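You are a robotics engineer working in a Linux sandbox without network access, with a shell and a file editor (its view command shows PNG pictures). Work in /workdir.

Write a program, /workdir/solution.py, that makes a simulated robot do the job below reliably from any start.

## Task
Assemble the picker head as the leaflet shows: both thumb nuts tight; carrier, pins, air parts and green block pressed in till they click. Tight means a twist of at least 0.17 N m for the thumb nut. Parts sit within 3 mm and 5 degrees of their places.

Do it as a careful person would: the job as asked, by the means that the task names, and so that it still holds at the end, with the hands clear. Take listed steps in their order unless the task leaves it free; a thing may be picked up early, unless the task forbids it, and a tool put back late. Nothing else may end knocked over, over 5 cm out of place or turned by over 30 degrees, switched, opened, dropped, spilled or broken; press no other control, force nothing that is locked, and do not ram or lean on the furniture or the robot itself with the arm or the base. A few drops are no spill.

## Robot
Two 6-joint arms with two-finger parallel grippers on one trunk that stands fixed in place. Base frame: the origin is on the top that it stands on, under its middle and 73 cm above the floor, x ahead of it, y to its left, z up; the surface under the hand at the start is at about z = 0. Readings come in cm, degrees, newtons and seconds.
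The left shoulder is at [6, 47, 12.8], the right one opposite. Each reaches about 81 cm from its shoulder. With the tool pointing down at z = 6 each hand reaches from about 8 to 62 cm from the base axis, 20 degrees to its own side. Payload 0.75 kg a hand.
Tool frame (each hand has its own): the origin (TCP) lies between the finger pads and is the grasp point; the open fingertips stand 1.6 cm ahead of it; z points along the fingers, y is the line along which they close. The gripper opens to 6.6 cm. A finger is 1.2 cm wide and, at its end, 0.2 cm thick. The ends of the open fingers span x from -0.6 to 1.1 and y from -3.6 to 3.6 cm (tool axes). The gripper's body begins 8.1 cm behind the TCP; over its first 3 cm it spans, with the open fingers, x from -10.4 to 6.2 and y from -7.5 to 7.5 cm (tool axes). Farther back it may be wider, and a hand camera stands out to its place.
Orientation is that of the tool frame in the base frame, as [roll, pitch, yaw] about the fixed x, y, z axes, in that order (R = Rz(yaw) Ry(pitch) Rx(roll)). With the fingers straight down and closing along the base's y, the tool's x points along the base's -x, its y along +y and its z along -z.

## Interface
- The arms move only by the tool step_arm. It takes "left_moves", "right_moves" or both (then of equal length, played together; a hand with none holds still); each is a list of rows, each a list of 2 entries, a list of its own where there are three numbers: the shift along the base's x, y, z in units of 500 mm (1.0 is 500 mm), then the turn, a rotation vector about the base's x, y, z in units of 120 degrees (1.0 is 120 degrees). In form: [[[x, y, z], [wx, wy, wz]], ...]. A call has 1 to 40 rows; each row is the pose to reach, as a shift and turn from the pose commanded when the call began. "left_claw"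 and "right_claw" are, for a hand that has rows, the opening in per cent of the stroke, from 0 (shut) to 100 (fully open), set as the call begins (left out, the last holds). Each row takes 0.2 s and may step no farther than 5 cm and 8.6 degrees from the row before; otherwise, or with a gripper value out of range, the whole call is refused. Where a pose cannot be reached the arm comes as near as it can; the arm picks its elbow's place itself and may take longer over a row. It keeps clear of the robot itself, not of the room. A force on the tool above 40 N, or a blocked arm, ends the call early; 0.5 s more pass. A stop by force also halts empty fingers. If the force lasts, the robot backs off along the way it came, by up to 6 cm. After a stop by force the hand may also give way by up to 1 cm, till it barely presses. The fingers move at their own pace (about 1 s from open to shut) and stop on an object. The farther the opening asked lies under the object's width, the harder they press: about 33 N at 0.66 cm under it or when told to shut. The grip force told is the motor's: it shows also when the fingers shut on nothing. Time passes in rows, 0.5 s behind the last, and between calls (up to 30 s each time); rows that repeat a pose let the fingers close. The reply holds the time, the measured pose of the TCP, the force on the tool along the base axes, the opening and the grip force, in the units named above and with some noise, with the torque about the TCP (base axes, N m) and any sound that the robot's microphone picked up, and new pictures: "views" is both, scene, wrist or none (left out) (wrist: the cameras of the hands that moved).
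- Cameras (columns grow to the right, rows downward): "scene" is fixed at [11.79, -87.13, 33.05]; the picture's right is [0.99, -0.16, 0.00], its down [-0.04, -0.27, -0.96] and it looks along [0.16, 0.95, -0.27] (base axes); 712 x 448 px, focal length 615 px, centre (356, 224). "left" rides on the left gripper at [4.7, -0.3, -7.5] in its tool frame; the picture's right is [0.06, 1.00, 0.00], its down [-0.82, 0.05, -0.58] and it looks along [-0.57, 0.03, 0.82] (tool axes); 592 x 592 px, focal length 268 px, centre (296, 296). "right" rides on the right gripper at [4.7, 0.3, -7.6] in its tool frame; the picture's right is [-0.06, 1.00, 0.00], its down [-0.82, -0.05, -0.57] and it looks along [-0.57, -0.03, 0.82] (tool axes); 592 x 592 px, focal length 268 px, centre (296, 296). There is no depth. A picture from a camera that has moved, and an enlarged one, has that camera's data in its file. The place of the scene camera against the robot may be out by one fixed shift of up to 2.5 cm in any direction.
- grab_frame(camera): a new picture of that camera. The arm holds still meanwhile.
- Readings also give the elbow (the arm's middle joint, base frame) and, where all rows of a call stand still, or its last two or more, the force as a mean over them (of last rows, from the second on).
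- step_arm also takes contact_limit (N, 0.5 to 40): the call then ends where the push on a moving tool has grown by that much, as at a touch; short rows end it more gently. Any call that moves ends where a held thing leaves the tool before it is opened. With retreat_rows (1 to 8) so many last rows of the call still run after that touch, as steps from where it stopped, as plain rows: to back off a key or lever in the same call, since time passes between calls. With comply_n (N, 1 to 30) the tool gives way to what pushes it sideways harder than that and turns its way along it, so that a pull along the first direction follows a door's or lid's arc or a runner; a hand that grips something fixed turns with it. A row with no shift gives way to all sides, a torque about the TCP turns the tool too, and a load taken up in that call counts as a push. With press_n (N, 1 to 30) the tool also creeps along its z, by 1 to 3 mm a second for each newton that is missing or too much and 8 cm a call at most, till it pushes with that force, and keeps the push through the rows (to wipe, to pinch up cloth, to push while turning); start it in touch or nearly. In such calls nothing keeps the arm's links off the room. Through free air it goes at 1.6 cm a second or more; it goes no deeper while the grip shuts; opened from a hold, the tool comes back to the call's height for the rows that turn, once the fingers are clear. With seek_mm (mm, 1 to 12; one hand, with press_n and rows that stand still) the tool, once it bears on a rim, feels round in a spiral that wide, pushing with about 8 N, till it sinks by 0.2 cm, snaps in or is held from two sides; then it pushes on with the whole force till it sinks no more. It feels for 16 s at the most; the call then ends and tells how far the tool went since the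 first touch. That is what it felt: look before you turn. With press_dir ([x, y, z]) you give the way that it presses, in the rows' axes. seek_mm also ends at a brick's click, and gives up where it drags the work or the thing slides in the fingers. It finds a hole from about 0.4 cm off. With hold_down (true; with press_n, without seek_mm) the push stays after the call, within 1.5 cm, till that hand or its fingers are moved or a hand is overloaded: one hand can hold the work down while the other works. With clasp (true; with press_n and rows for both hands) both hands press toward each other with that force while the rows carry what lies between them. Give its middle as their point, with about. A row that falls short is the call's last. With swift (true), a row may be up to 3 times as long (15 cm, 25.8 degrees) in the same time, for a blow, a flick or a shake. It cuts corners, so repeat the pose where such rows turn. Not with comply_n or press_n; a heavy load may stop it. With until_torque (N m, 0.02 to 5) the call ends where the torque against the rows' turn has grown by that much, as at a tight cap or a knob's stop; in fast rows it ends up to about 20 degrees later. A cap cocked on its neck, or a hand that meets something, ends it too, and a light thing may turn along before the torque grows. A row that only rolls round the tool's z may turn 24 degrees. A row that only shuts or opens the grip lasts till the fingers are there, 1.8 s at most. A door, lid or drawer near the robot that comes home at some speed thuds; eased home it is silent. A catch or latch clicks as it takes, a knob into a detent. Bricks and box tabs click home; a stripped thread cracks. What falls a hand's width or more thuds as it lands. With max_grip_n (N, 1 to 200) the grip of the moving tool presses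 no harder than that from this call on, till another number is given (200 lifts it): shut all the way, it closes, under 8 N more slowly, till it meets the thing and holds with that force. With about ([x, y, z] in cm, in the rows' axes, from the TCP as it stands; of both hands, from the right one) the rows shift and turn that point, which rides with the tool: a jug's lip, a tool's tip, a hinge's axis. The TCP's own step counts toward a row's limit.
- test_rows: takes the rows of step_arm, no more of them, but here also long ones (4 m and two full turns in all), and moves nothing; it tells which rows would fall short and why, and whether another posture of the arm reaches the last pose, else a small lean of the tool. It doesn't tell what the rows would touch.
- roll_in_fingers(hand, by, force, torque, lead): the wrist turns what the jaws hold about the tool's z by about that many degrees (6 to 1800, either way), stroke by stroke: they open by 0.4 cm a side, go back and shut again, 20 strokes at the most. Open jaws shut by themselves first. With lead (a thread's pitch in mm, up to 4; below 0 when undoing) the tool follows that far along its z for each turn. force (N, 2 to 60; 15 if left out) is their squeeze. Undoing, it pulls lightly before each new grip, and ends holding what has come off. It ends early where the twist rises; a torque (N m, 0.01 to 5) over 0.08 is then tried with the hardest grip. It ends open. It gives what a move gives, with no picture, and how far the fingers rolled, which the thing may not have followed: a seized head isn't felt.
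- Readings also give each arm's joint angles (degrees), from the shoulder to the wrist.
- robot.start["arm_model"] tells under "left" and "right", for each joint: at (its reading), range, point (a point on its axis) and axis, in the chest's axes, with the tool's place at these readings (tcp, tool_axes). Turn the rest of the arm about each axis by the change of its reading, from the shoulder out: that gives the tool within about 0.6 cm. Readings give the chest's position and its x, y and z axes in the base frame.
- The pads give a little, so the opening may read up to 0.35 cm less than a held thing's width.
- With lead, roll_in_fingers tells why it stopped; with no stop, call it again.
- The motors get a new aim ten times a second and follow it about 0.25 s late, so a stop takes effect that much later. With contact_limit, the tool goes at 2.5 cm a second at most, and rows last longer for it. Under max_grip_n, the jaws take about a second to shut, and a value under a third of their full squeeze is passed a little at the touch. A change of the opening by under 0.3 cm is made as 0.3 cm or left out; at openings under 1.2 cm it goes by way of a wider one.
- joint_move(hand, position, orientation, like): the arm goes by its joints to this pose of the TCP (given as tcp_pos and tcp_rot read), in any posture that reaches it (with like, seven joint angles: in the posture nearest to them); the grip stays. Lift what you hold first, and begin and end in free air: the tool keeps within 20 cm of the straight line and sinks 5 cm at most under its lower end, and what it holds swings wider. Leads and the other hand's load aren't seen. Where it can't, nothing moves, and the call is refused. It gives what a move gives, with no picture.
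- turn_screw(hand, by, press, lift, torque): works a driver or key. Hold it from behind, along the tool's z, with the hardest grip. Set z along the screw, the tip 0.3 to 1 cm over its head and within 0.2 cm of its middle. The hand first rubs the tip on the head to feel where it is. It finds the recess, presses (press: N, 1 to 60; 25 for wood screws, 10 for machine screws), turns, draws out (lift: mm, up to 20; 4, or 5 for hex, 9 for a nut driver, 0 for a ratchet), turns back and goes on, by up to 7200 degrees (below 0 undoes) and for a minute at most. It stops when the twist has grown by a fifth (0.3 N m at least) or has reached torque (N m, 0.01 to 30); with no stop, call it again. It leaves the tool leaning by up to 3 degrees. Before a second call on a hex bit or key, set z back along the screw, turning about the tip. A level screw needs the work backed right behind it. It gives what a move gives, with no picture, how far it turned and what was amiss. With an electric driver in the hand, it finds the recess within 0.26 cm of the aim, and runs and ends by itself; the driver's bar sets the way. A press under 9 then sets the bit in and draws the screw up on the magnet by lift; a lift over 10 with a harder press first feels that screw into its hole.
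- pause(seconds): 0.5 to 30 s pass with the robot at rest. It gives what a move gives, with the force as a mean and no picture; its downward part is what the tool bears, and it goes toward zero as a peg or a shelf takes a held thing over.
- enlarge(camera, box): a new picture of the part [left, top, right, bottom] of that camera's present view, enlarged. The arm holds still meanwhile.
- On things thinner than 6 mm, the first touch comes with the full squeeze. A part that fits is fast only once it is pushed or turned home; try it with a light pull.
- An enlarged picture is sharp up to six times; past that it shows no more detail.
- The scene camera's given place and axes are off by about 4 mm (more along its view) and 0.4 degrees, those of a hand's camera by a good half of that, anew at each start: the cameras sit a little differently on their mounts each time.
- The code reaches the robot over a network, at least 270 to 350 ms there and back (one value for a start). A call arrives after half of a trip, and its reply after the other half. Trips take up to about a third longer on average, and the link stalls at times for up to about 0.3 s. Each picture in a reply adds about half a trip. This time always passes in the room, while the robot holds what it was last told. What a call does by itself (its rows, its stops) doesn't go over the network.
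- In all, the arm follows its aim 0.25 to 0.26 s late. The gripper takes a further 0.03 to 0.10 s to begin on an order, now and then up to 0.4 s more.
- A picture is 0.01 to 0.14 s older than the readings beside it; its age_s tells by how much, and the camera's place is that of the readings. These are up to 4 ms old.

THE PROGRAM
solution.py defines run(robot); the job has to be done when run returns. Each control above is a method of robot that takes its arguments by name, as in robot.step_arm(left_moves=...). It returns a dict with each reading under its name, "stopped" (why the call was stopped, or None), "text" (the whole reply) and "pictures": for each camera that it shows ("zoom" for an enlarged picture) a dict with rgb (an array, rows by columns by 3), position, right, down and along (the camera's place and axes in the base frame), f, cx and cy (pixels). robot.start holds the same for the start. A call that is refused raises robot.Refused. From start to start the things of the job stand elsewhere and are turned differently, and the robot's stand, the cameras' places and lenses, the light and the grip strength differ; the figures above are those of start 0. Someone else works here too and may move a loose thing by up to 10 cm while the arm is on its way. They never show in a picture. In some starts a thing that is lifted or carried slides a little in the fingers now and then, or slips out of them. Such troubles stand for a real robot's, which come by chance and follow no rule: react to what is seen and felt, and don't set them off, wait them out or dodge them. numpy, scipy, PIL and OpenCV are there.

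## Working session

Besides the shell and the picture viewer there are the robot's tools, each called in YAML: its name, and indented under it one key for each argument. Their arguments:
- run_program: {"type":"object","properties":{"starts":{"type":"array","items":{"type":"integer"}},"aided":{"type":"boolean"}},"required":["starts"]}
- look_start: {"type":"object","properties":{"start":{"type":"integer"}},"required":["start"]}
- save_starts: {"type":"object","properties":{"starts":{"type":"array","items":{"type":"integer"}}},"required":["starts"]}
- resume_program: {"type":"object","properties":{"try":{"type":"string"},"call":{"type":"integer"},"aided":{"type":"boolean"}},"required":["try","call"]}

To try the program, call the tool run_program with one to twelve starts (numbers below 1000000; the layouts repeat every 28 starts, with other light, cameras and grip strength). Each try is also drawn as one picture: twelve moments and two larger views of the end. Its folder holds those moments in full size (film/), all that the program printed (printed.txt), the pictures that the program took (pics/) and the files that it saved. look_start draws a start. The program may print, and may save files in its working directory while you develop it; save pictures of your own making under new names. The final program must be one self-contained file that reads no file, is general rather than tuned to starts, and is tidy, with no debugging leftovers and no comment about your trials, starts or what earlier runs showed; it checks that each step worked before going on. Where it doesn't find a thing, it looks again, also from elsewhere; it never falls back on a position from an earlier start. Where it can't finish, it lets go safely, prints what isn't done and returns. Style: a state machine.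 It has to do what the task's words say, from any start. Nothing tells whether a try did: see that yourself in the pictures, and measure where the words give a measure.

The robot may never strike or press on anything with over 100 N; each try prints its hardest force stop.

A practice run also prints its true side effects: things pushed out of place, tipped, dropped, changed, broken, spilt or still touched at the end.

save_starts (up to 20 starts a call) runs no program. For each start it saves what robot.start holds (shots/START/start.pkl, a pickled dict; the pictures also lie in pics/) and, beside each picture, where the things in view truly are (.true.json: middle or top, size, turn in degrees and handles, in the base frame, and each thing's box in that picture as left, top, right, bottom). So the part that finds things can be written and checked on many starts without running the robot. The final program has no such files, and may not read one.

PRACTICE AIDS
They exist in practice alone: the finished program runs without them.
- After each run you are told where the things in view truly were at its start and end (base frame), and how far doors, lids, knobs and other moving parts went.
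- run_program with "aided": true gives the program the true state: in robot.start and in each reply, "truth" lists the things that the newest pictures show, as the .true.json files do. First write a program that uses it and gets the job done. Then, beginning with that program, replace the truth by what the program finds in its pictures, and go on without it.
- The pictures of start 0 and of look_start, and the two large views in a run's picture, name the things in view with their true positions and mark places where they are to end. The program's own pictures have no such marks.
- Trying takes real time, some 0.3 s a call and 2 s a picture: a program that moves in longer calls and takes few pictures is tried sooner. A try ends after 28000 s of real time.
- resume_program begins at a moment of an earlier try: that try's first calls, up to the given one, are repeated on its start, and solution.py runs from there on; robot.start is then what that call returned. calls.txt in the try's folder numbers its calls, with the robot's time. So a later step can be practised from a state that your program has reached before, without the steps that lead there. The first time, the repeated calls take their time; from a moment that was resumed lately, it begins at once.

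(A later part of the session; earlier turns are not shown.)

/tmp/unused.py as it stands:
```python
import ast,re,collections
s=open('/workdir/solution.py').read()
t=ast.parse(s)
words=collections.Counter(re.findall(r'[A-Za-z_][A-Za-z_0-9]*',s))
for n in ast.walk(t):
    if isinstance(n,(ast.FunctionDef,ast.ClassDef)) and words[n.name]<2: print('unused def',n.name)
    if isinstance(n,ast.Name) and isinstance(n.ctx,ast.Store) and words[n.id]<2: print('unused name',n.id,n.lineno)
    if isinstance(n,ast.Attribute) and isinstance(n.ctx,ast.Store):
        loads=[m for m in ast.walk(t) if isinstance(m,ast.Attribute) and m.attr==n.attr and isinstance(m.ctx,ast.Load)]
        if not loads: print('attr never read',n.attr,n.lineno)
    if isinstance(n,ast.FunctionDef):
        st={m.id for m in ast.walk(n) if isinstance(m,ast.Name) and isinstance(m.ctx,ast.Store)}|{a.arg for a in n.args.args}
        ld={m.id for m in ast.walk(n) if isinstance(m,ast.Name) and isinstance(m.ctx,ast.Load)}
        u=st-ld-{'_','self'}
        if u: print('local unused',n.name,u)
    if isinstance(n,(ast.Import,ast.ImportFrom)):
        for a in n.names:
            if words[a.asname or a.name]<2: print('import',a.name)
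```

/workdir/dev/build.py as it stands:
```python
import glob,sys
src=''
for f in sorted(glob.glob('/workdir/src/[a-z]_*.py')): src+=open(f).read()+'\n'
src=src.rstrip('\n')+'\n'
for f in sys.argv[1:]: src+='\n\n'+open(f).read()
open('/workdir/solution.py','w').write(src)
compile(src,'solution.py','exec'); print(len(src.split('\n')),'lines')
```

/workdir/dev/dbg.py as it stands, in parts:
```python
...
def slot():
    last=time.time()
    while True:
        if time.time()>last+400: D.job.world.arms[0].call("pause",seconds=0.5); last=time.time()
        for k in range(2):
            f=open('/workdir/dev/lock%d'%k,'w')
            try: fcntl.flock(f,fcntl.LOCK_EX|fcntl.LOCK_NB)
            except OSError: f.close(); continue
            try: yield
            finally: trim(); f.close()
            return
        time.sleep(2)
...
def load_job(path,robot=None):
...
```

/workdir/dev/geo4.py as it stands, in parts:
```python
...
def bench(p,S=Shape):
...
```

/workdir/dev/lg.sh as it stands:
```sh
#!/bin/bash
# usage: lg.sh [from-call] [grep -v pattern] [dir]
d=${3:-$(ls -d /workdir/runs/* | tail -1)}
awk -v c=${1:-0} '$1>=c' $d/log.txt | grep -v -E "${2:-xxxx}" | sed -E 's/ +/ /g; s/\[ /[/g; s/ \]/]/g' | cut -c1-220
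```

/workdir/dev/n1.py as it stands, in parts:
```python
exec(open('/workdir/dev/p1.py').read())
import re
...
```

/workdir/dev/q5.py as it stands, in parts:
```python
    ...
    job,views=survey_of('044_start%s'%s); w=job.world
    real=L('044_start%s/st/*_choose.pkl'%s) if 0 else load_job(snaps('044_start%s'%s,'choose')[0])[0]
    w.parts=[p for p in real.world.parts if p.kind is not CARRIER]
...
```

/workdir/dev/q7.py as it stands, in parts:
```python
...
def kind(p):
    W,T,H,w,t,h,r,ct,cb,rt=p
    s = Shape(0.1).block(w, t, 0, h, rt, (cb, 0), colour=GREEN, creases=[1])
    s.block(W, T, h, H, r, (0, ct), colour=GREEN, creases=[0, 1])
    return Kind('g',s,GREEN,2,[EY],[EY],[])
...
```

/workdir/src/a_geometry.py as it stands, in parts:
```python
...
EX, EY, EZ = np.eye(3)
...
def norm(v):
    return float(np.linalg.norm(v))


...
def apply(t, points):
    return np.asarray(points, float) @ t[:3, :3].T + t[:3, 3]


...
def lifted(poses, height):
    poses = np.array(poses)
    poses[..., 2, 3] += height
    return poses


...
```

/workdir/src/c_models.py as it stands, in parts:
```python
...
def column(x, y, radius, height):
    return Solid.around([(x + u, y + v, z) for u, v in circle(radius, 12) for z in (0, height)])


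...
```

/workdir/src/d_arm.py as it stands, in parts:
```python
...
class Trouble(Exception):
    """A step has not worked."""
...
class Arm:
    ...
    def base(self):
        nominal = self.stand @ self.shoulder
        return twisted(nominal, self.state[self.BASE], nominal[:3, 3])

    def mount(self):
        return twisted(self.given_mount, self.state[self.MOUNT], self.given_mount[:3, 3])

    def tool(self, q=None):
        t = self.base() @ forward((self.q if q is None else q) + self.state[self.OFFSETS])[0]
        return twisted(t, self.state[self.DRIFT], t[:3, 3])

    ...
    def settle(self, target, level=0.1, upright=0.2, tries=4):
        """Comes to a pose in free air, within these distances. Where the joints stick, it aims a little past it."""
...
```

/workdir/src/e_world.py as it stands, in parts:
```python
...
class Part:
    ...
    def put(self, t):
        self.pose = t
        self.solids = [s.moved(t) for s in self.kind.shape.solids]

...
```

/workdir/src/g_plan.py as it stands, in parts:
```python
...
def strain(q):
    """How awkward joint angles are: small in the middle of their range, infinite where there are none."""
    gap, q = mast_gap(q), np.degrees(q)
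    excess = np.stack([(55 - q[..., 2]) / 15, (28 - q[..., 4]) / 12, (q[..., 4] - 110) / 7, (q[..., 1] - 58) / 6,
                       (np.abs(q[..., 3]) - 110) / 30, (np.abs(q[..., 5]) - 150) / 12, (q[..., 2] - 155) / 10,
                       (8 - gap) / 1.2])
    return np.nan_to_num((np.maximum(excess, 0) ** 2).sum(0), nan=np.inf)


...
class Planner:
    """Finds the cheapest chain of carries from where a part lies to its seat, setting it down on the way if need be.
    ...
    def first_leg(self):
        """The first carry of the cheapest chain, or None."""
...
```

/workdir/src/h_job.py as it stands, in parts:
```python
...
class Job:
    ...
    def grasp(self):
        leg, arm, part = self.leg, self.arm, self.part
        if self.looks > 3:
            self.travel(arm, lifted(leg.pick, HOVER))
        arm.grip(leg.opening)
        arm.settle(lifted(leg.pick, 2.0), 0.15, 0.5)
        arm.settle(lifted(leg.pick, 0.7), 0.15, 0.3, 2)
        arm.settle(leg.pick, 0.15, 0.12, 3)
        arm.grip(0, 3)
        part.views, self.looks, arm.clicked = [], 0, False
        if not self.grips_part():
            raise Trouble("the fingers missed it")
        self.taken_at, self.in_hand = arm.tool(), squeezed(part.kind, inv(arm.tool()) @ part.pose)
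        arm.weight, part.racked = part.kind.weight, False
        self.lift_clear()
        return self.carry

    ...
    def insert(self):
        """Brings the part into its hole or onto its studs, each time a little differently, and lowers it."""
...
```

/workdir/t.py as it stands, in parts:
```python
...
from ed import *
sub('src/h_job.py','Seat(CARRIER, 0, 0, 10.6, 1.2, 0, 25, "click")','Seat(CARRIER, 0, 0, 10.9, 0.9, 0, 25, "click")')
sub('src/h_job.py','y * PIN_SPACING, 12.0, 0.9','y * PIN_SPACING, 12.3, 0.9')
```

```bash
cd /workdir; cat > /tmp/e.py <<'EOF'
import sys; sys.path.insert(0,'/workdir/dev'); from ed import *
g,h='src/g_plan.py','src/h_job.py'
sub(g,'(q[..., 2] - 155) / 10,','(q[..., 2] - 149) / 5,')
sub(h,'''        arm.settle(lifted(leg.pick, 2.0), 0.15, 0.5)
''','''        arm.settle(lifted(leg.pick, 2.0), 0.15, 0.5)
        if norm((arm.tool() - lifted(leg.pick, 2.0))[:3, 3]) > 1.0:
            raise Trouble("the hand does not get to it")
''')
EOF
python /tmp/e.py; python dev/build.py dev/dbg.py
cat > /tmp/pl.py <<'EOF'
exec(open('/workdir/dev/p1.py').read())
import re
for d in sorted(glob.glob('/workdir/runs/052_*')+glob.glob('/workdir/runs/051_start9[158]')+glob.glob('/workdir/runs/050_start59')):
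    fs=sorted(glob.glob(d+'/st/*_choose.pkl'))
    job=load_job(fs[0])[0]; w=job.world; w.cluttered=[]
    for a in w.arms: w.furniture[a.hand+' foot']=column(*apply(a.base(),-13*EX)[:2],9,8)
    out=[]
    for seat in job.seats:
        if seat.host: continue
        c=[p for p in w.parts if p.kind is seat.kind and not p.mounted]
        legs=[Planner(w,p,seat,2.0,[]).first_leg() for p in c]
        leg=min(filter(None,legs),key=lambda l:l.cost,default=None)
        out.append('%s %s'%(seat.kind.name.split()[-1][:4],'%.1f'%leg.cost if leg else 'NONE' if c else '-'))
        if leg:
            leg.part.put(seat.pose); seat.part=leg.part; w.mount(leg.part)
    print(d[-8:],' '.join(out))
EOF
python /tmp/pl.py
```

```text
2860 lines
_start59 sile 4.7 fitt 2.3 bloc 4.6 read 0.5 plat 0.2 bloc 0.2 spri 0.2 pist 3.3 plat 0.2 nut 0.2 nut 2.0 carr 2.4
_start91 sile 4.7 fitt 3.5 bloc 8.5 read 4.7 plat 0.2 bloc 0.2 spri 0.2 pist 0.2 plat 0.2 nut 0.2 nut 2.5 carr 0.2
_start95 sile 3.5 fitt 4.3 bloc 4.9 read 2.1 plat 0.4 bloc 0.6 spri 0.3 pist 0.4 plat 0.6 nut 1.9 nut 0.2 carr 2.3
_start98 sile 4.8 fitt 4.6 bloc 4.6 read 2.3 plat 0.2 bloc 0.3 spri 0.2 pist 0.2 plat 0.2 nut 0.2 nut 3.0 carr 0.2
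start112 sile 8.1 fitt 3.4 bloc 4.6 read 4.5 plat 0.6 bloc 0.7 spri 0.4 pist 0.4 plat 0.7 nut 0.2 nut 0.2 carr 0.6
start113 sile 3.4 fitt 3.3 bloc 2.9 read 4.7 plat 0.2 bloc 0.2 spri 3.0 pist 0.2 plat 0.2 nut 1.2 nut - carr 1.6
start117 sile 4.8 fitt 5.0 bloc 8.7 read 0.7 plat 0.7 bloc 0.8 spri 3.2 pist 0.4 plat 0.7 nut 0.1 nut 2.3 carr 0.5
start118 sile 7.1 fitt 7.4 bloc 4.6 read 2.2 plat 0.2 bloc 0.2 spri 3.5 pist 0.2 plat 0.2 nut 0.3 nut 0.2 carr 1.0
start120 sile 7.0 fitt 3.0 bloc 8.0 read 1.0 plat 0.2 bloc 0.2 spri 3.0 pist 3.5 plat 0.2 nut 0.2 nut 2.2 carr 1.7
start121 sile - fitt 4.7 bloc 4.7 read 2.2 plat 0.2 bloc 0.2 spri 0.2 pist 0.2 plat 0.2 nut 0.2 nut 11.0 carr 0.3
start125 sile 8.9 fitt 5.4 bloc 4.9 read 2.5 plat 2.5 bloc 0.8 spri 0.5 pist 7.9 plat 2.9 nut 0.1 nut 1.9 carr 0.3
start128 sile 4.8 fitt 2.7 bloc 3.3 read 2.7 plat 2.6 bloc 3.4 spri 0.2 pist 0.3 plat 2.9 nut 0.1 nut 1.7 carr 0.4
```

```bash
cd /workdir; grep -h "doubt\|found thumb\|SEARCH\|sightings" runs/052_start113/log.txt | cut -c1-150; awk '$1<80' runs/052_start113/log.txt | grep "agree thumb\|recognise"| cut -c1-150; for r in runs/05[0-2]_*; do echo -n "${r:5}:$(grep -c ' found ' $r/log.txt)/$(grep -c ' doubt ' $r/log.txt) "; done
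```

```text
  59  169s   doubt air silencer [-14.11 -30.55   1.51] z[-0.34  0.94 -0.04] x[-0.92 -0.34 -0.18] 3
  62  202s   doubt air fitting [-10.46 -29.95   1.52] z[0.67 0.74 0.02] x[-0.74  0.67 -0.02] 3
  65  235s   doubt thumb nut [-15.99 -22.6    1.66] z[-0.01  0.    1.  ] x[ 1.   -0.02  0.01] 3
  68  240s   found thumb nut [-16.   -22.61   1.61] z[-0.02 -0.    1.  ] x[ 1.   -0.05  0.02] 2
 494 1212s SEARCH thumb nut 
 610 1604s SEARCH pin carrier 
 612 1611s   sightings pin carrier 0.83[-10.  -14.9   2. ] 0.41[ -1.8 -17.7   3.6] 0.41[-0.7 -9.3  4.1] 0.40[ -2.4 -24.1   3.3] cpu 4
  59  169s     agree thumb nut 0.47
  59  169s     agree thumb nut 0.66
  59  169s     agree thumb nut 0.54
  59  169s     agree thumb nut 0.74
  59  169s     agree thumb nut 0.46
  59  169s     agree thumb nut 0.41
  62  202s   recognise air silencer [-14.09 -30.53   1.56] z[-0.34  0.94 -0.05] x[-0.92 -0.35 -0.19] TRUE-est [-0.  -0.1 -0.1] tilt 92 yaw -160.0 cpu 
  65  235s   recognise air fitting [-10.47 -29.92   1.54] z[ 0.68  0.74 -0.02] x[-0.74  0.68  0.01] TRUE-est [ 0.1  0.  -0. ] tilt 90 yaw 137.0 cpu 1.
  68  240s   recognise thumb nut [-16.   -22.61   1.61] z[-0.02 -0.    1.  ] x[ 1.   -0.05  0.02] TRUE-est [ 0.  0. -0.] tilt 0 yaw -24.0 cpu 0.9
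  68  240s     agree thumb nut 0.80
  68  240s     agree thumb nut 0.41
  68  240s     agree thumb nut 0.37
  71  253s   recognise air silencer [-14.1  -30.54   1.55] z[-0.34  0.94 -0.04] x[-0.92 -0.34 -0.19] TRUE-est [ 0.  -0.1 -0. ] tilt 92 yaw -160.0 cpu 
050_start56:16/0 050_start58:16/0 050_start59:16/0 050_start63:16/0 050_start65:15/0 050_start66:15/0 050_start67:16/0 050_start68:16/0 051_start101:16/0 051_start88:16/0 051_start90:16/0 051_start91:16/0 051_start93:15/0 051_start95:16/0 051_start98:16/0 051_start99:16/0 052_start112:16/0 052_start113:15/3 052_start117:16/0 052_start118:16/2 052_start120:16/2 052_start121:15/1 052_start125:16/2 052_start128:16/3 
```

```bash
cd /workdir; grep -h " found " runs/052_start113/log.txt | grep -v "found pin  " | cut -c1-110; sh dev/lg.sh 494 'localise|slide' runs/052_start113 | head -20 | cut -c1-150; awk '$1>57 && $1<60' runs/052_start113/log.txt | grep agree | awk '{printf "%s %s; ",$(NF-1),$NF}'
```

```text
  68  240s   found pin [  6.   -17.     3.54] z[0. 0. 1.] x[1. 0. 0.] 0
  68  240s   found pin [  6.   -20.     3.54] z[0. 0. 1.] x[1. 0. 0.] 0
  68  240s   found pin [  6.   -23.     3.54] z[0. 0. 1.] x[1. 0. 0.] 0
  68  240s   found pin [  6.   -26.     3.54] z[0. 0. 1.] x[1. 0. 0.] 0
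  68  240s   found code reader [ 14.67 -28.61   1.21] z[ 0.99 -0.16  0.  ] x[0.16 0.99 0.  ] 3
  68  240s   found cylinder block [-11.47  21.51   3.12] z[-0.  0.  1.] x[1. 0. 0.] 3
  68  240s   found spring [-25.22  -5.55   1.08] z[-0.  0.  1.] x[1.   0.07 0.  ] 3
  68  240s   found insulating plate [ 5.3  21.49  2.05] z[-0.  0.  1.] x[ 1. -0.  0.] 3
  68  240s   found piston [-14.4   -1.69   3.51] z[-0. -0.  1.] x[1.   0.02 0.  ] 3
  68  240s   found pin carrier [ -7.1  -22.82   1.99] z[0. 0. 1.] x[ 0.9   0.43 -0.  ] 3
  68  240s   found end plate [-3.09 21.5   2.07] z[-0.    0.01  1.  ] x[1. 0. 0.] 3
  68  240s   found green block [-18.16 -11.63   1.07] z[ 0.76 -0.62  0.2 ] x[0.59 0.78 0.2 ] 3
  68  240s   found air silencer [-14.09 -30.53   1.56] z[-0.34  0.94 -0.05] x[-0.92 -0.35 -0.19] 2
  68  240s   found thumb nut [-16.   -22.61   1.61] z[-0.02 -0.    1.  ] x[ 1.   -0.05  0.02] 2
  68  240s   found air fitting [-10.47 -29.92   1.54] z[ 0.68  0.74 -0.02] x[-0.74  0.68  0.01] 2
 494 1212s seated 0.88 miss [-0.03 0.05 -0.06 -0.73 -0.06 -0.] TRUE-est [0. 0. -0.] tilt 0 yaw -162.0 cpu 0.3
 494 1212s CHOOSE thumb nut 14:05
 494 1212s SEARCH thumb nut 
 498 1227s agree thumb nut 0.24
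 498 1227s agree thumb nut 0.40
 506 1242s agree thumb nut 0.90
 506 1242s agree thumb nut 0.44
 506 1242s agree thumb nut 0.90
 506 1242s agree thumb nut 0.37
 509 1259s recognise thumb nut [-19.35 11.83 0.8] z[0. -0. 1.] x[-0.48 -0.88 0.] TRUE-est [-0. -0. -0.] tilt 0 yaw 100.0 cpu 0.6
 509 1259s agree thumb nut 0.88
 509 1259s agree thumb nut 0.88
 509 1259s STEADY thumb nut 
 509 1259s PLAN thumb nut 
 509 1259s leg thumb nut left cost 0.1 final 1 pick [-19.35 11.83 1.85] z[-0. 0. -1.] x[0.96 0.28 -0.] open 4.0 place [0. 4.5 11.25] z[0. 0. -1.] x[0.
 509 1259s APPROACH thumb nut 
 512 1265s recognise thumb nut [-19.39 11.83 0.88] z[0. -0. 1.] x[-0.5 -0.87 0.] TRUE-est [-0. -0. -0.1] tilt 0 yaw 100.0 cpu 0.9
 512 1265s agree thumb nut 0.73
 512 1265s PLAN thumb nut 
 512 1265s leg thumb nut left cost 0.0 final 1 pick [-19.39 11.83 1.93] z[-0. 0. -1.] x[0.97 0.26 -0.] open 4.0 place [0. 4.5 11.25] z[0. 0. -1.] x[0.
silencer 0.44; silencer 0.71; silencer 0.48; fitting 0.68; fitting 0.40; fitting 0.39; block 0.75; block 0.45; reader 0.86; reader 0.43; reader 0.36; plate 0.88; plate 0.37; plate 0.29; block 0.84; block 0.42; block 0.42; spring 0.87; spring 0.40; spring 0.38; piston 0.76; piston 0.50; piston 0.34; plate 0.82; plate 0.55; plate 0.31; nut 0.47; nut 0.66; nut 0.54; nut 0.74; carrier 0.79; carrier 0.50; carrier 0.51; silencer 0.43; nut 0.46; silencer 0.39; silencer 0.45; piston 0.53; plate 0.36; silencer 0.41; nut 0.41; 
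```

```bash
cd /workdir; python dev/build.py; awk 'length>120' solution.py; python /tmp/unused.py; grep -n "open(\|truth\|pickle\|import " solution.py | head -20; grep -n "print(" solution.py; head -30 solution.py; cp solution.py dev/final_v1.py; (for i in $(seq 1 700); do echo "$(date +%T) $(free -m | awk '/Mem/{print $3,$7}')"; sleep 10; done > /tmp/mem.txt 2>&1 &)
```

```text
2683 lines
1:import copy
2:import functools
3:import itertools
4:import math
5:import re
6:import time
7:from collections import Counter
9:import cv2
10:import numpy as np
11:from scipy.linalg import block_diag
12:from scipy.sparse.csgraph import dijkstra
13:from scipy.spatial import ConvexHull
14:from scipy.spatial.transform import Rotation
2121:        print(f"{self.seat.kind.name if self.seat else 'bench'}: {reason}")
2677:        print("Not mounted: " + ", ".join(undone) if undone else "The picker head is assembled.")
import copy
import functools
import itertools
import math
import re
import time
from collections import Counter

import cv2
import numpy as np
from scipy.linalg import block_diag
from scipy.sparse.csgraph import dijkstra
from scipy.spatial import ConvexHull
from scipy.spatial.transform import Rotation

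EX, EY, EZ = np.eye(3)


# ----------------------------------------------------------------------------
# Geometry. Lengths are in cm and poses are 4 x 4 matrices.
# ----------------------------------------------------------------------------

def unit(v):
    v = np.asarray(v, float)
    return v / np.maximum(np.linalg.norm(v, axis=-1, keepdims=True), 1e-12)


def norm(v):
    return float(np.linalg.norm(v))
```

```bash
cd /workdir; cat > /tmp/e.py <<'EOF'
import sys; sys.path.insert(0,'/workdir/dev'); from ed import *
sub('src/a_geometry.py','import copy\n','''"""Assembles the picker head in the leaflet's order.

The hand cameras find the bench and the parts by fitting edge models to their pictures. Each picture also corrects the
arm's calibration against the bench. A state machine (Job) takes the parts to their seats one by one, regripping them
on the way where need be, and checks each by sight, by its click or by its twist before it goes on.
"""

import copy
''')
EOF
python /tmp/e.py; python dev/build.py; awk 'length>120' solution.py; python -c "import ast;ast.parse(open('solution.py').read())"; cp solution.py dev/final_v1.py; md5sum solution.py
```

```text
2690 lines
b425461eb586f5b2ea6197bbda21a463  solution.py
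```

run_program:
  starts: [18,19,20,21,22]

```text
start 18: the program ran to its end; ended at 1970 s after 860 calls; force stops 0; side effects: none; picture: runs/053_start18/film.png
truly, at the start (base frame, cm): insulating plate middle [47.8, 20.5, 2.0], turned -90.0 degrees; cylinder block middle [23.9, 14.3, 2.9], turned -180.0 degrees; return spring middle [14.5, 12.5, 1.1], turned -144.0 degrees; brass piston middle [33.9, -6.3, 3.5], turned -76.0 degrees; end plate middle [39.4, 20.5, 2.0], turned -90.0 degrees; code reader middle [35.3, -29.9, 3.4], turned -134.0 degrees; thumb nut middle [19.6, 1.7, 0.8], turned -34.0 degrees; thumb nut middle [24.1, -13.8, 1.2], turned 91.0 degrees; pin carrier middle [31.9, -18.7, 2.0], turned 11.0 degrees; gripper pin middle [48.5, -18.0, 3.6], turned -90.0 degrees; gripper pin middle [48.5, -21.0, 3.6], turned -90.0 degrees; gripper pin middle [48.5, -24.0, 3.6], turned -90.0 degrees; gripper pin middle [48.5, -27.0, 3.6], turned -90.0 degrees; air fitting middle [46.6, -32.8, 0.7], turned -90.0 degrees; air silencer middle [51.5, -27.7, 1.5], turned -161.0 degrees; terminal block middle [44.5, -27.1, 1.6], turned -5.0 degrees
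truly, at the end (base frame, cm): insulating plate middle [42.4, -0.9, 3.0], turned 90.0 degrees; cylinder block middle [42.4, -0.9, 5.7], turned -90.0 degrees; brass piston middle [42.4, -0.9, 9.1], turned -128.0 degrees; end plate middle [42.4, -1.0, 8.4], turned -90.0 degrees; code reader middle [45.1, 7.3, 4.0], turned 90.0 degrees; thumb nut middle [42.5, -5.5, 9.6], turned -2.0 degrees; thumb nut middle [42.5, 3.5, 9.6], turned 98.0 degrees; pin carrier middle [42.4, -0.9, 12.0], turned -90.0 degrees; gripper pin middle [41.2, 0.3, 14.6], turned -120.0 degrees; gripper pin middle [41.2, -2.2, 14.6], turned -121.0 degrees; gripper pin middle [43.7, -2.2, 14.5], turned -75.0 degrees; gripper pin middle [43.7, 0.3, 14.5], turned -91.0 degrees; air fitting middle [38.9, 6.8, 3.5], turned -41.0 degrees; air silencer middle [38.9, -8.8, 3.5], turned 60.0 degrees; terminal block middle [45.0, -9.2, 3.3], turned -90.0 degrees; yellow towel middle [34.5, -47.6, 2.7], its own corners [[26.9, -40.6, 0.7], [35.3, -49.8, 0.3], [40.8, -59.4, 0.3], [29.0, -43.6, 2.7]], 21% lying open
The picker head is assembled.

start 19: the program ran to its end; ended at 2036 s after 840 calls; force stops 0; side effects: none; picture: runs/053_start19/film.png
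truly, at the start (base frame, cm): insulating plate middle [42.8, 25.5, 2.0], turned -90.0 degrees; cylinder block middle [26.0, 25.5, 3.1], turned -90.0 degrees; return spring middle [15.3, 2.5, 1.1], turned -7.0 degrees; brass piston middle [13.5, 16.3, 2.7], turned 124.0 degrees; end plate middle [34.4, 25.5, 2.0], turned -90.0 degrees; code reader middle [17.0, -27.0, 1.5], turned -92.0 degrees; thumb nut middle [16.7, 24.2, 0.8], turned -159.0 degrees; thumb nut middle [28.7, -9.7, 1.6], turned -60.0 degrees; pin carrier middle [19.4, -13.4, 1.2], turned 123.0 degrees; gripper pin middle [43.5, -13.0, 3.6], turned -90.0 degrees; gripper pin middle [43.5, -16.0, 3.6], turned -90.0 degrees; gripper pin middle [43.5, -19.0, 3.6], turned -90.0 degrees; gripper pin middle [43.5, -22.0, 3.6], turned -90.0 degrees; air fitting middle [38.7, -8.7, 1.5], turned 34.0 degrees; air silencer middle [35.0, -9.2, 1.5], turned -111.0 degrees; terminal block middle [39.5, -19.2, 1.6], turned -110.0 degrees
truly, at the end (base frame, cm): insulating plate middle [37.4, 3.9, 3.0], turned 90.0 degrees; cylinder block middle [37.5, 4.0, 5.7], turned 90.0 degrees; brass piston middle [37.5, 4.0, 9.1], turned -109.0 degrees; end plate middle [37.5, 4.0, 8.4], turned 90.0 degrees; code reader middle [40.1, 12.2, 4.0], turned -90.0 degrees; thumb nut middle [37.5, 8.5, 9.6], turned 99.0 degrees; thumb nut middle [37.5, -0.5, 9.6], turned -11.0 degrees; pin carrier middle [37.5, 4.0, 12.1], turned 180.0 degrees; gripper pin middle [36.2, 5.2, 14.6], turned -150.0 degrees; gripper pin middle [38.7, 2.7, 14.6], turned 0.0 degrees; gripper pin middle [36.2, 2.7, 14.5], turned -104.0 degrees; gripper pin middle [38.7, 5.2, 14.6], turned -105.0 degrees; air fitting middle [33.9, 11.8, 3.5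], turned -38.0 degrees; air silencer middle [33.9, -3.8, 3.5], turned 180.0 degrees; terminal block middle [40.0, -4.2, 3.3], turned -90.0 degrees; yellow towel middle [29.5, -42.5, 2.7], its own corners [[21.9, -35.5, 0.7], [30.3, -44.8, 0.3], [35.8, -54.4, 0.3], [24.0, -38.6, 2.7]], 21% lying open
air silencer: it is not where it was
insulating plate: stopped in row 8 (left hand): the held thing left the tool; the commanded pose is now the measured one
The picker head is assembled.

start 20: the program ran to its end; ended at 1756 s after 759 calls; force stops 0; side effects: none; picture: runs/053_start20/film.png
truly, at the start (base frame, cm): insulating plate middle [42.8, 25.5, 2.0], turned -90.0 degrees; cylinder block middle [16.7, 25.9, 2.8], turned 168.0 degrees; return spring middle [29.5, 4.9, 1.9], turned -87.0 degrees; brass piston middle [15.0, 8.3, 2.7], turned 149.0 degrees; end plate middle [34.4, 25.5, 2.0], turned -90.0 degrees; code reader middle [24.8, -23.2, 3.4], turned -163.0 degrees; thumb nut middle [26.4, 25.8, 1.6], turned -150.0 degrees; thumb nut middle [21.9, -6.1, 1.6], turned -169.0 degrees; pin carrier middle [27.7, -4.9, 2.0], turned -153.0 degrees; gripper pin middle [43.5, -13.0, 3.6], turned -90.0 degrees; gripper pin middle [43.5, -16.0, 3.6], turned -90.0 degrees; gripper pin middle [43.5, -19.0, 3.6], turned -90.0 degrees; gripper pin middle [43.5, -22.0, 3.6], turned -90.0 degrees; air fitting middle [32.2, -22.0, 1.5], turned -150.0 degrees; air silencer middle [18.2, -13.2, 0.7], turned -33.0 degrees; terminal block middle [40.5, -9.3, 1.6], turned -13.0 degrees
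truly, at the end (base frame, cm): insulating plate middle [37.5, 4.0, 3.0], turned 90.0 degrees; cylinder block middle [37.5, 4.0, 5.7], turned -90.0 degrees; brass piston middle [37.4, 4.0, 9.1], turned -157.0 degrees; end plate middle [37.5, 3.9, 8.4], turned 89.0 degrees; code reader middle [40.1, 12.2, 4.0], turned 90.0 degrees; thumb nut middle [37.5, 8.5, 9.6], turned 12.0 degrees; thumb nut middle [37.5, -0.5, 9.6], turned -100.0 degrees; pin carrier middle [37.4, 4.0, 12.0], turned 180.0 degrees; gripper pin middle [36.2, 5.2, 14.6], turned -120.0 degrees; gripper pin middle [38.7, 2.7, 14.5], turned -120.0 degrees; gripper pin middle [36.2, 2.7, 14.5], turned -120.0 degrees; gripper pin middle [38.7, 5.2, 14.6], turned -45.0 degrees; air fitting middle [33.9, 11.8, 3.5], turned 99.0 degrees; air silencer middle [33.9, -3.8, 3.5], turned 119.0 degrees; terminal block middle [40.1, -4.2, 3.3], turned -91.0 degrees; yellow towel middle [29.5, -42.5, 2.7], its own corners [[21.9, -35.5, 0.7], [30.3, -44.8, 0.3], [35.8, -54.4, 0.3], [24.0, -38.6, 2.7]], 21% lying open
The picker head is assembled.

start 21: the program ran to its end; ended at 1929 s after 849 calls; force stops 0; side effects: none; picture: runs/053_start21/film.png
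truly, at the start (base frame, cm): insulating plate middle [42.8, 30.5, 2.0], turned -90.0 degrees; cylinder block middle [23.5, 28.5, 3.1], turned -123.0 degrees; return spring middle [17.4, 16.9, 1.1], turned 37.0 degrees; brass piston middle [24.2, 17.3, 3.5], turned 6.0 degrees; end plate middle [34.4, 30.5, 2.0], turned -90.0 degrees; code reader middle [54.2, -12.2, 1.2], turned 160.0 degrees; thumb nut middle [16.5, 7.6, 0.8], turned -128.0 degrees; thumb nut middle [18.7, -5.9, 1.3], turned 91.0 degrees; pin carrier middle [26.2, -5.8, 2.0], turned 38.0 degrees; gripper pin middle [43.5, -8.0, 3.6], turned -90.0 degrees; gripper pin middle [43.5, -11.0, 3.6], turned -90.0 degrees; gripper pin middle [43.5, -14.0, 3.6], turned -90.0 degrees; gripper pin middle [43.5, -17.0, 3.6], turned -90.0 degrees; air fitting middle [43.9, -5.0, 1.5], turned -117.0 degrees; air silencer middle [36.6, -20.4, 1.5], turned -104.0 degrees; terminal block middle [46.9, -23.0, 1.2], turned -38.0 degrees
truly, at the end (base frame, cm): insulating plate middle [37.5, 8.9, 3.0], turned 90.0 degrees; cylinder block middle [37.5, 8.9, 5.7], turned 90.0 degrees; brass piston middle [37.5, 9.0, 9.1], turned -98.0 degrees; end plate middle [37.5, 9.0, 8.4], turned 89.0 degrees; code reader middle [40.2, 17.1, 4.0], turned 90.0 degrees; thumb nut middle [37.5, 4.5, 9.6], turned -97.0 degrees; thumb nut middle [37.5, 13.5, 9.6], turned 105.0 degrees; pin carrier middle [37.5, 8.9, 12.1], turned -180.0 degrees; gripper pin middle [38.8, 10.1, 14.6], turned -121.0 degrees; gripper pin middle [36.3, 10.1, 14.6], turned -134.0 degrees; gripper pin middle [36.3, 7.6, 14.5], turned -45.0 degrees; gripper pin middle [38.8, 7.7, 14.6], turned -45.0 degrees; air fitting middle [33.9, 16.8, 3.5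], turned -60.0 degrees; air silencer middle [33.9, 1.2, 3.5], turned -122.0 degrees; terminal block middle [40.1, 0.8, 3.3], turned -90.0 degrees; yellow towel middle [29.5, -37.5, 2.7], its own corners [[21.9, -30.5, 0.7], [30.3, -39.8, 0.3], [35.8, -49.4, 0.3], [24.0, -33.6, 2.7]], 21% lying open
air silencer: the hand has no room at the seat
air silencer: it had to be laid aside
The picker head is assembled.

start 22: the program ran to its end; ended at 1857 s after 795 calls; force stops 0; side effects: none; picture: runs/053_start22/film.png
truly, at the start (base frame, cm): insulating plate middle [42.8, 20.5, 2.0], turned -90.0 degrees; cylinder block middle [26.0, 20.5, 3.1], turned -90.0 degrees; return spring middle [13.1, 8.3, 1.1], turned -162.0 degrees; brass piston middle [13.8, 19.6, 1.0], turned 104.0 degrees; end plate middle [34.4, 20.5, 2.0], turned -90.0 degrees; code reader middle [17.2, -18.2, 1.2], turned -147.0 degrees; thumb nut middle [25.5, 10.1, 1.6], turned 43.0 degrees; thumb nut middle [19.1, -21.0, 1.3], turned 72.0 degrees; pin carrier middle [21.7, -28.5, 2.0], turned 142.0 degrees; gripper pin middle [43.5, -18.0, 3.6], turned -90.0 degrees; gripper pin middle [43.5, -21.0, 3.6], turned -90.0 degrees; gripper pin middle [43.5, -24.0, 3.6], turned -90.0 degrees; gripper pin middle [43.5, -27.0, 3.6], turned -90.0 degrees; air fitting middle [35.6, -30.0, 1.5], turned -93.0 degrees; air silencer middle [26.1, -16.9, 1.5], turned -134.0 degrees; terminal block middle [28.2, -33.0, 1.1], turned -90.0 degrees
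truly, at the end (base frame, cm): insulating plate middle [37.5, -1.0, 3.0], turned 90.0 degrees; cylinder block middle [37.4, -1.0, 5.7], turned -90.0 degrees; brass piston middle [37.4, -1.0, 9.1], turned 93.0 degrees; end plate middle [37.5, -1.0, 8.4], turned -90.0 degrees; code reader middle [40.1, 7.3, 4.0], turned 90.0 degrees; thumb nut middle [37.5, -5.5, 9.6], turned -97.0 degrees; thumb nut middle [37.5, 3.5, 9.6], turned -114.0 degrees; pin carrier middle [37.4, -1.0, 12.0], turned 0.0 degrees; gripper pin middle [36.2, 0.2, 14.6], turned -121.0 degrees; gripper pin middle [38.7, -2.2, 14.5], turned -120.0 degrees; gripper pin middle [36.2, -2.2, 14.5], turned -30.0 degrees; gripper pin middle [38.7, 0.2, 14.6], turned -90.0 degrees; air fitting middle [33.9, 6.8, 3.5], turned -55.0 degrees; air silencer middle [33.9, -8.8, 3.5], turned 66.0 degrees; terminal block middle [40.1, -9.2, 3.3], turned -89.0 degrees; yellow towel middle [29.5, -47.5, 2.7], its own corners [[21.9, -40.5, 0.7], [30.3, -49.8, 0.3], [35.8, -59.4, 0.3], [24.0, -43.6, 2.7]], 21% lying open
thumb nut: it is not where it was
The picker head is assembled.
```

View /workdir/runs/053_start19/film.png

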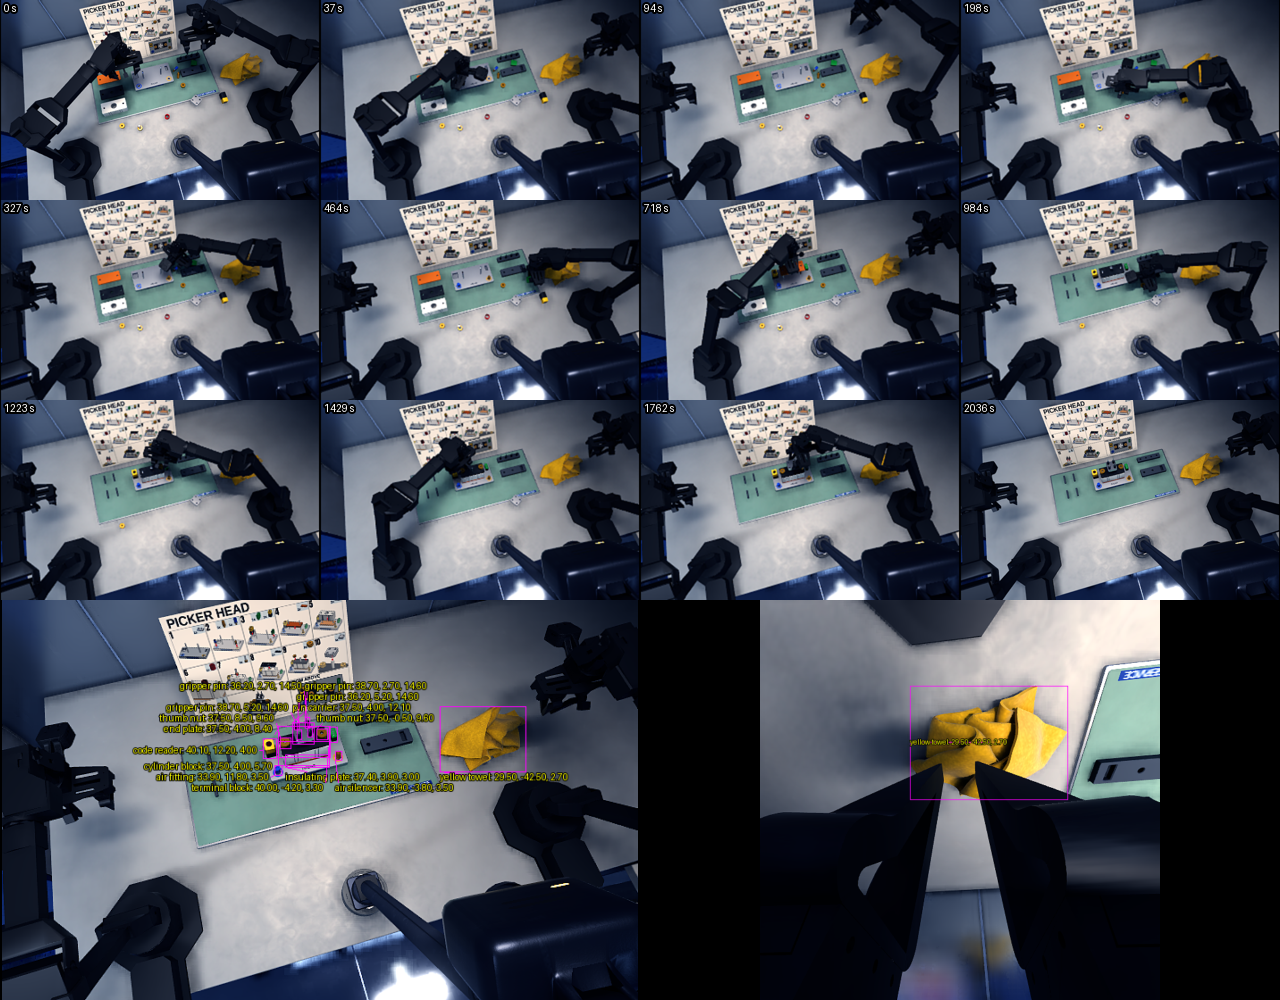

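```bash
cd /workdir; sort -k2 -n /tmp/mem.txt | tail -2; ls runs/053_start19; md5sum solution.py
```

```text
14:43:32 2126 1858
14:43:22 2127 1857
calls.txt
film
film.png
pics
printed.txt
solution.py
b425461eb586f5b2ea6197bbda21a463  solution.py
```

```bash
cd /workdir; md5sum solution.py dev/final_v1.py; wc -l solution.py; df -h /workdir | tail -1; free -m
```

```text
b425461eb586f5b2ea6197bbda21a463  solution.py
b425461eb586f5b2ea6197bbda21a463  dev/final_v1.py
2689 solution.py
/dev/vda        252G   22G   61G  26% /
               total        used        free      shared  buff/cache   available
Mem:            3984         418        2965          13         878        3565
Swap:              0           0           0
```

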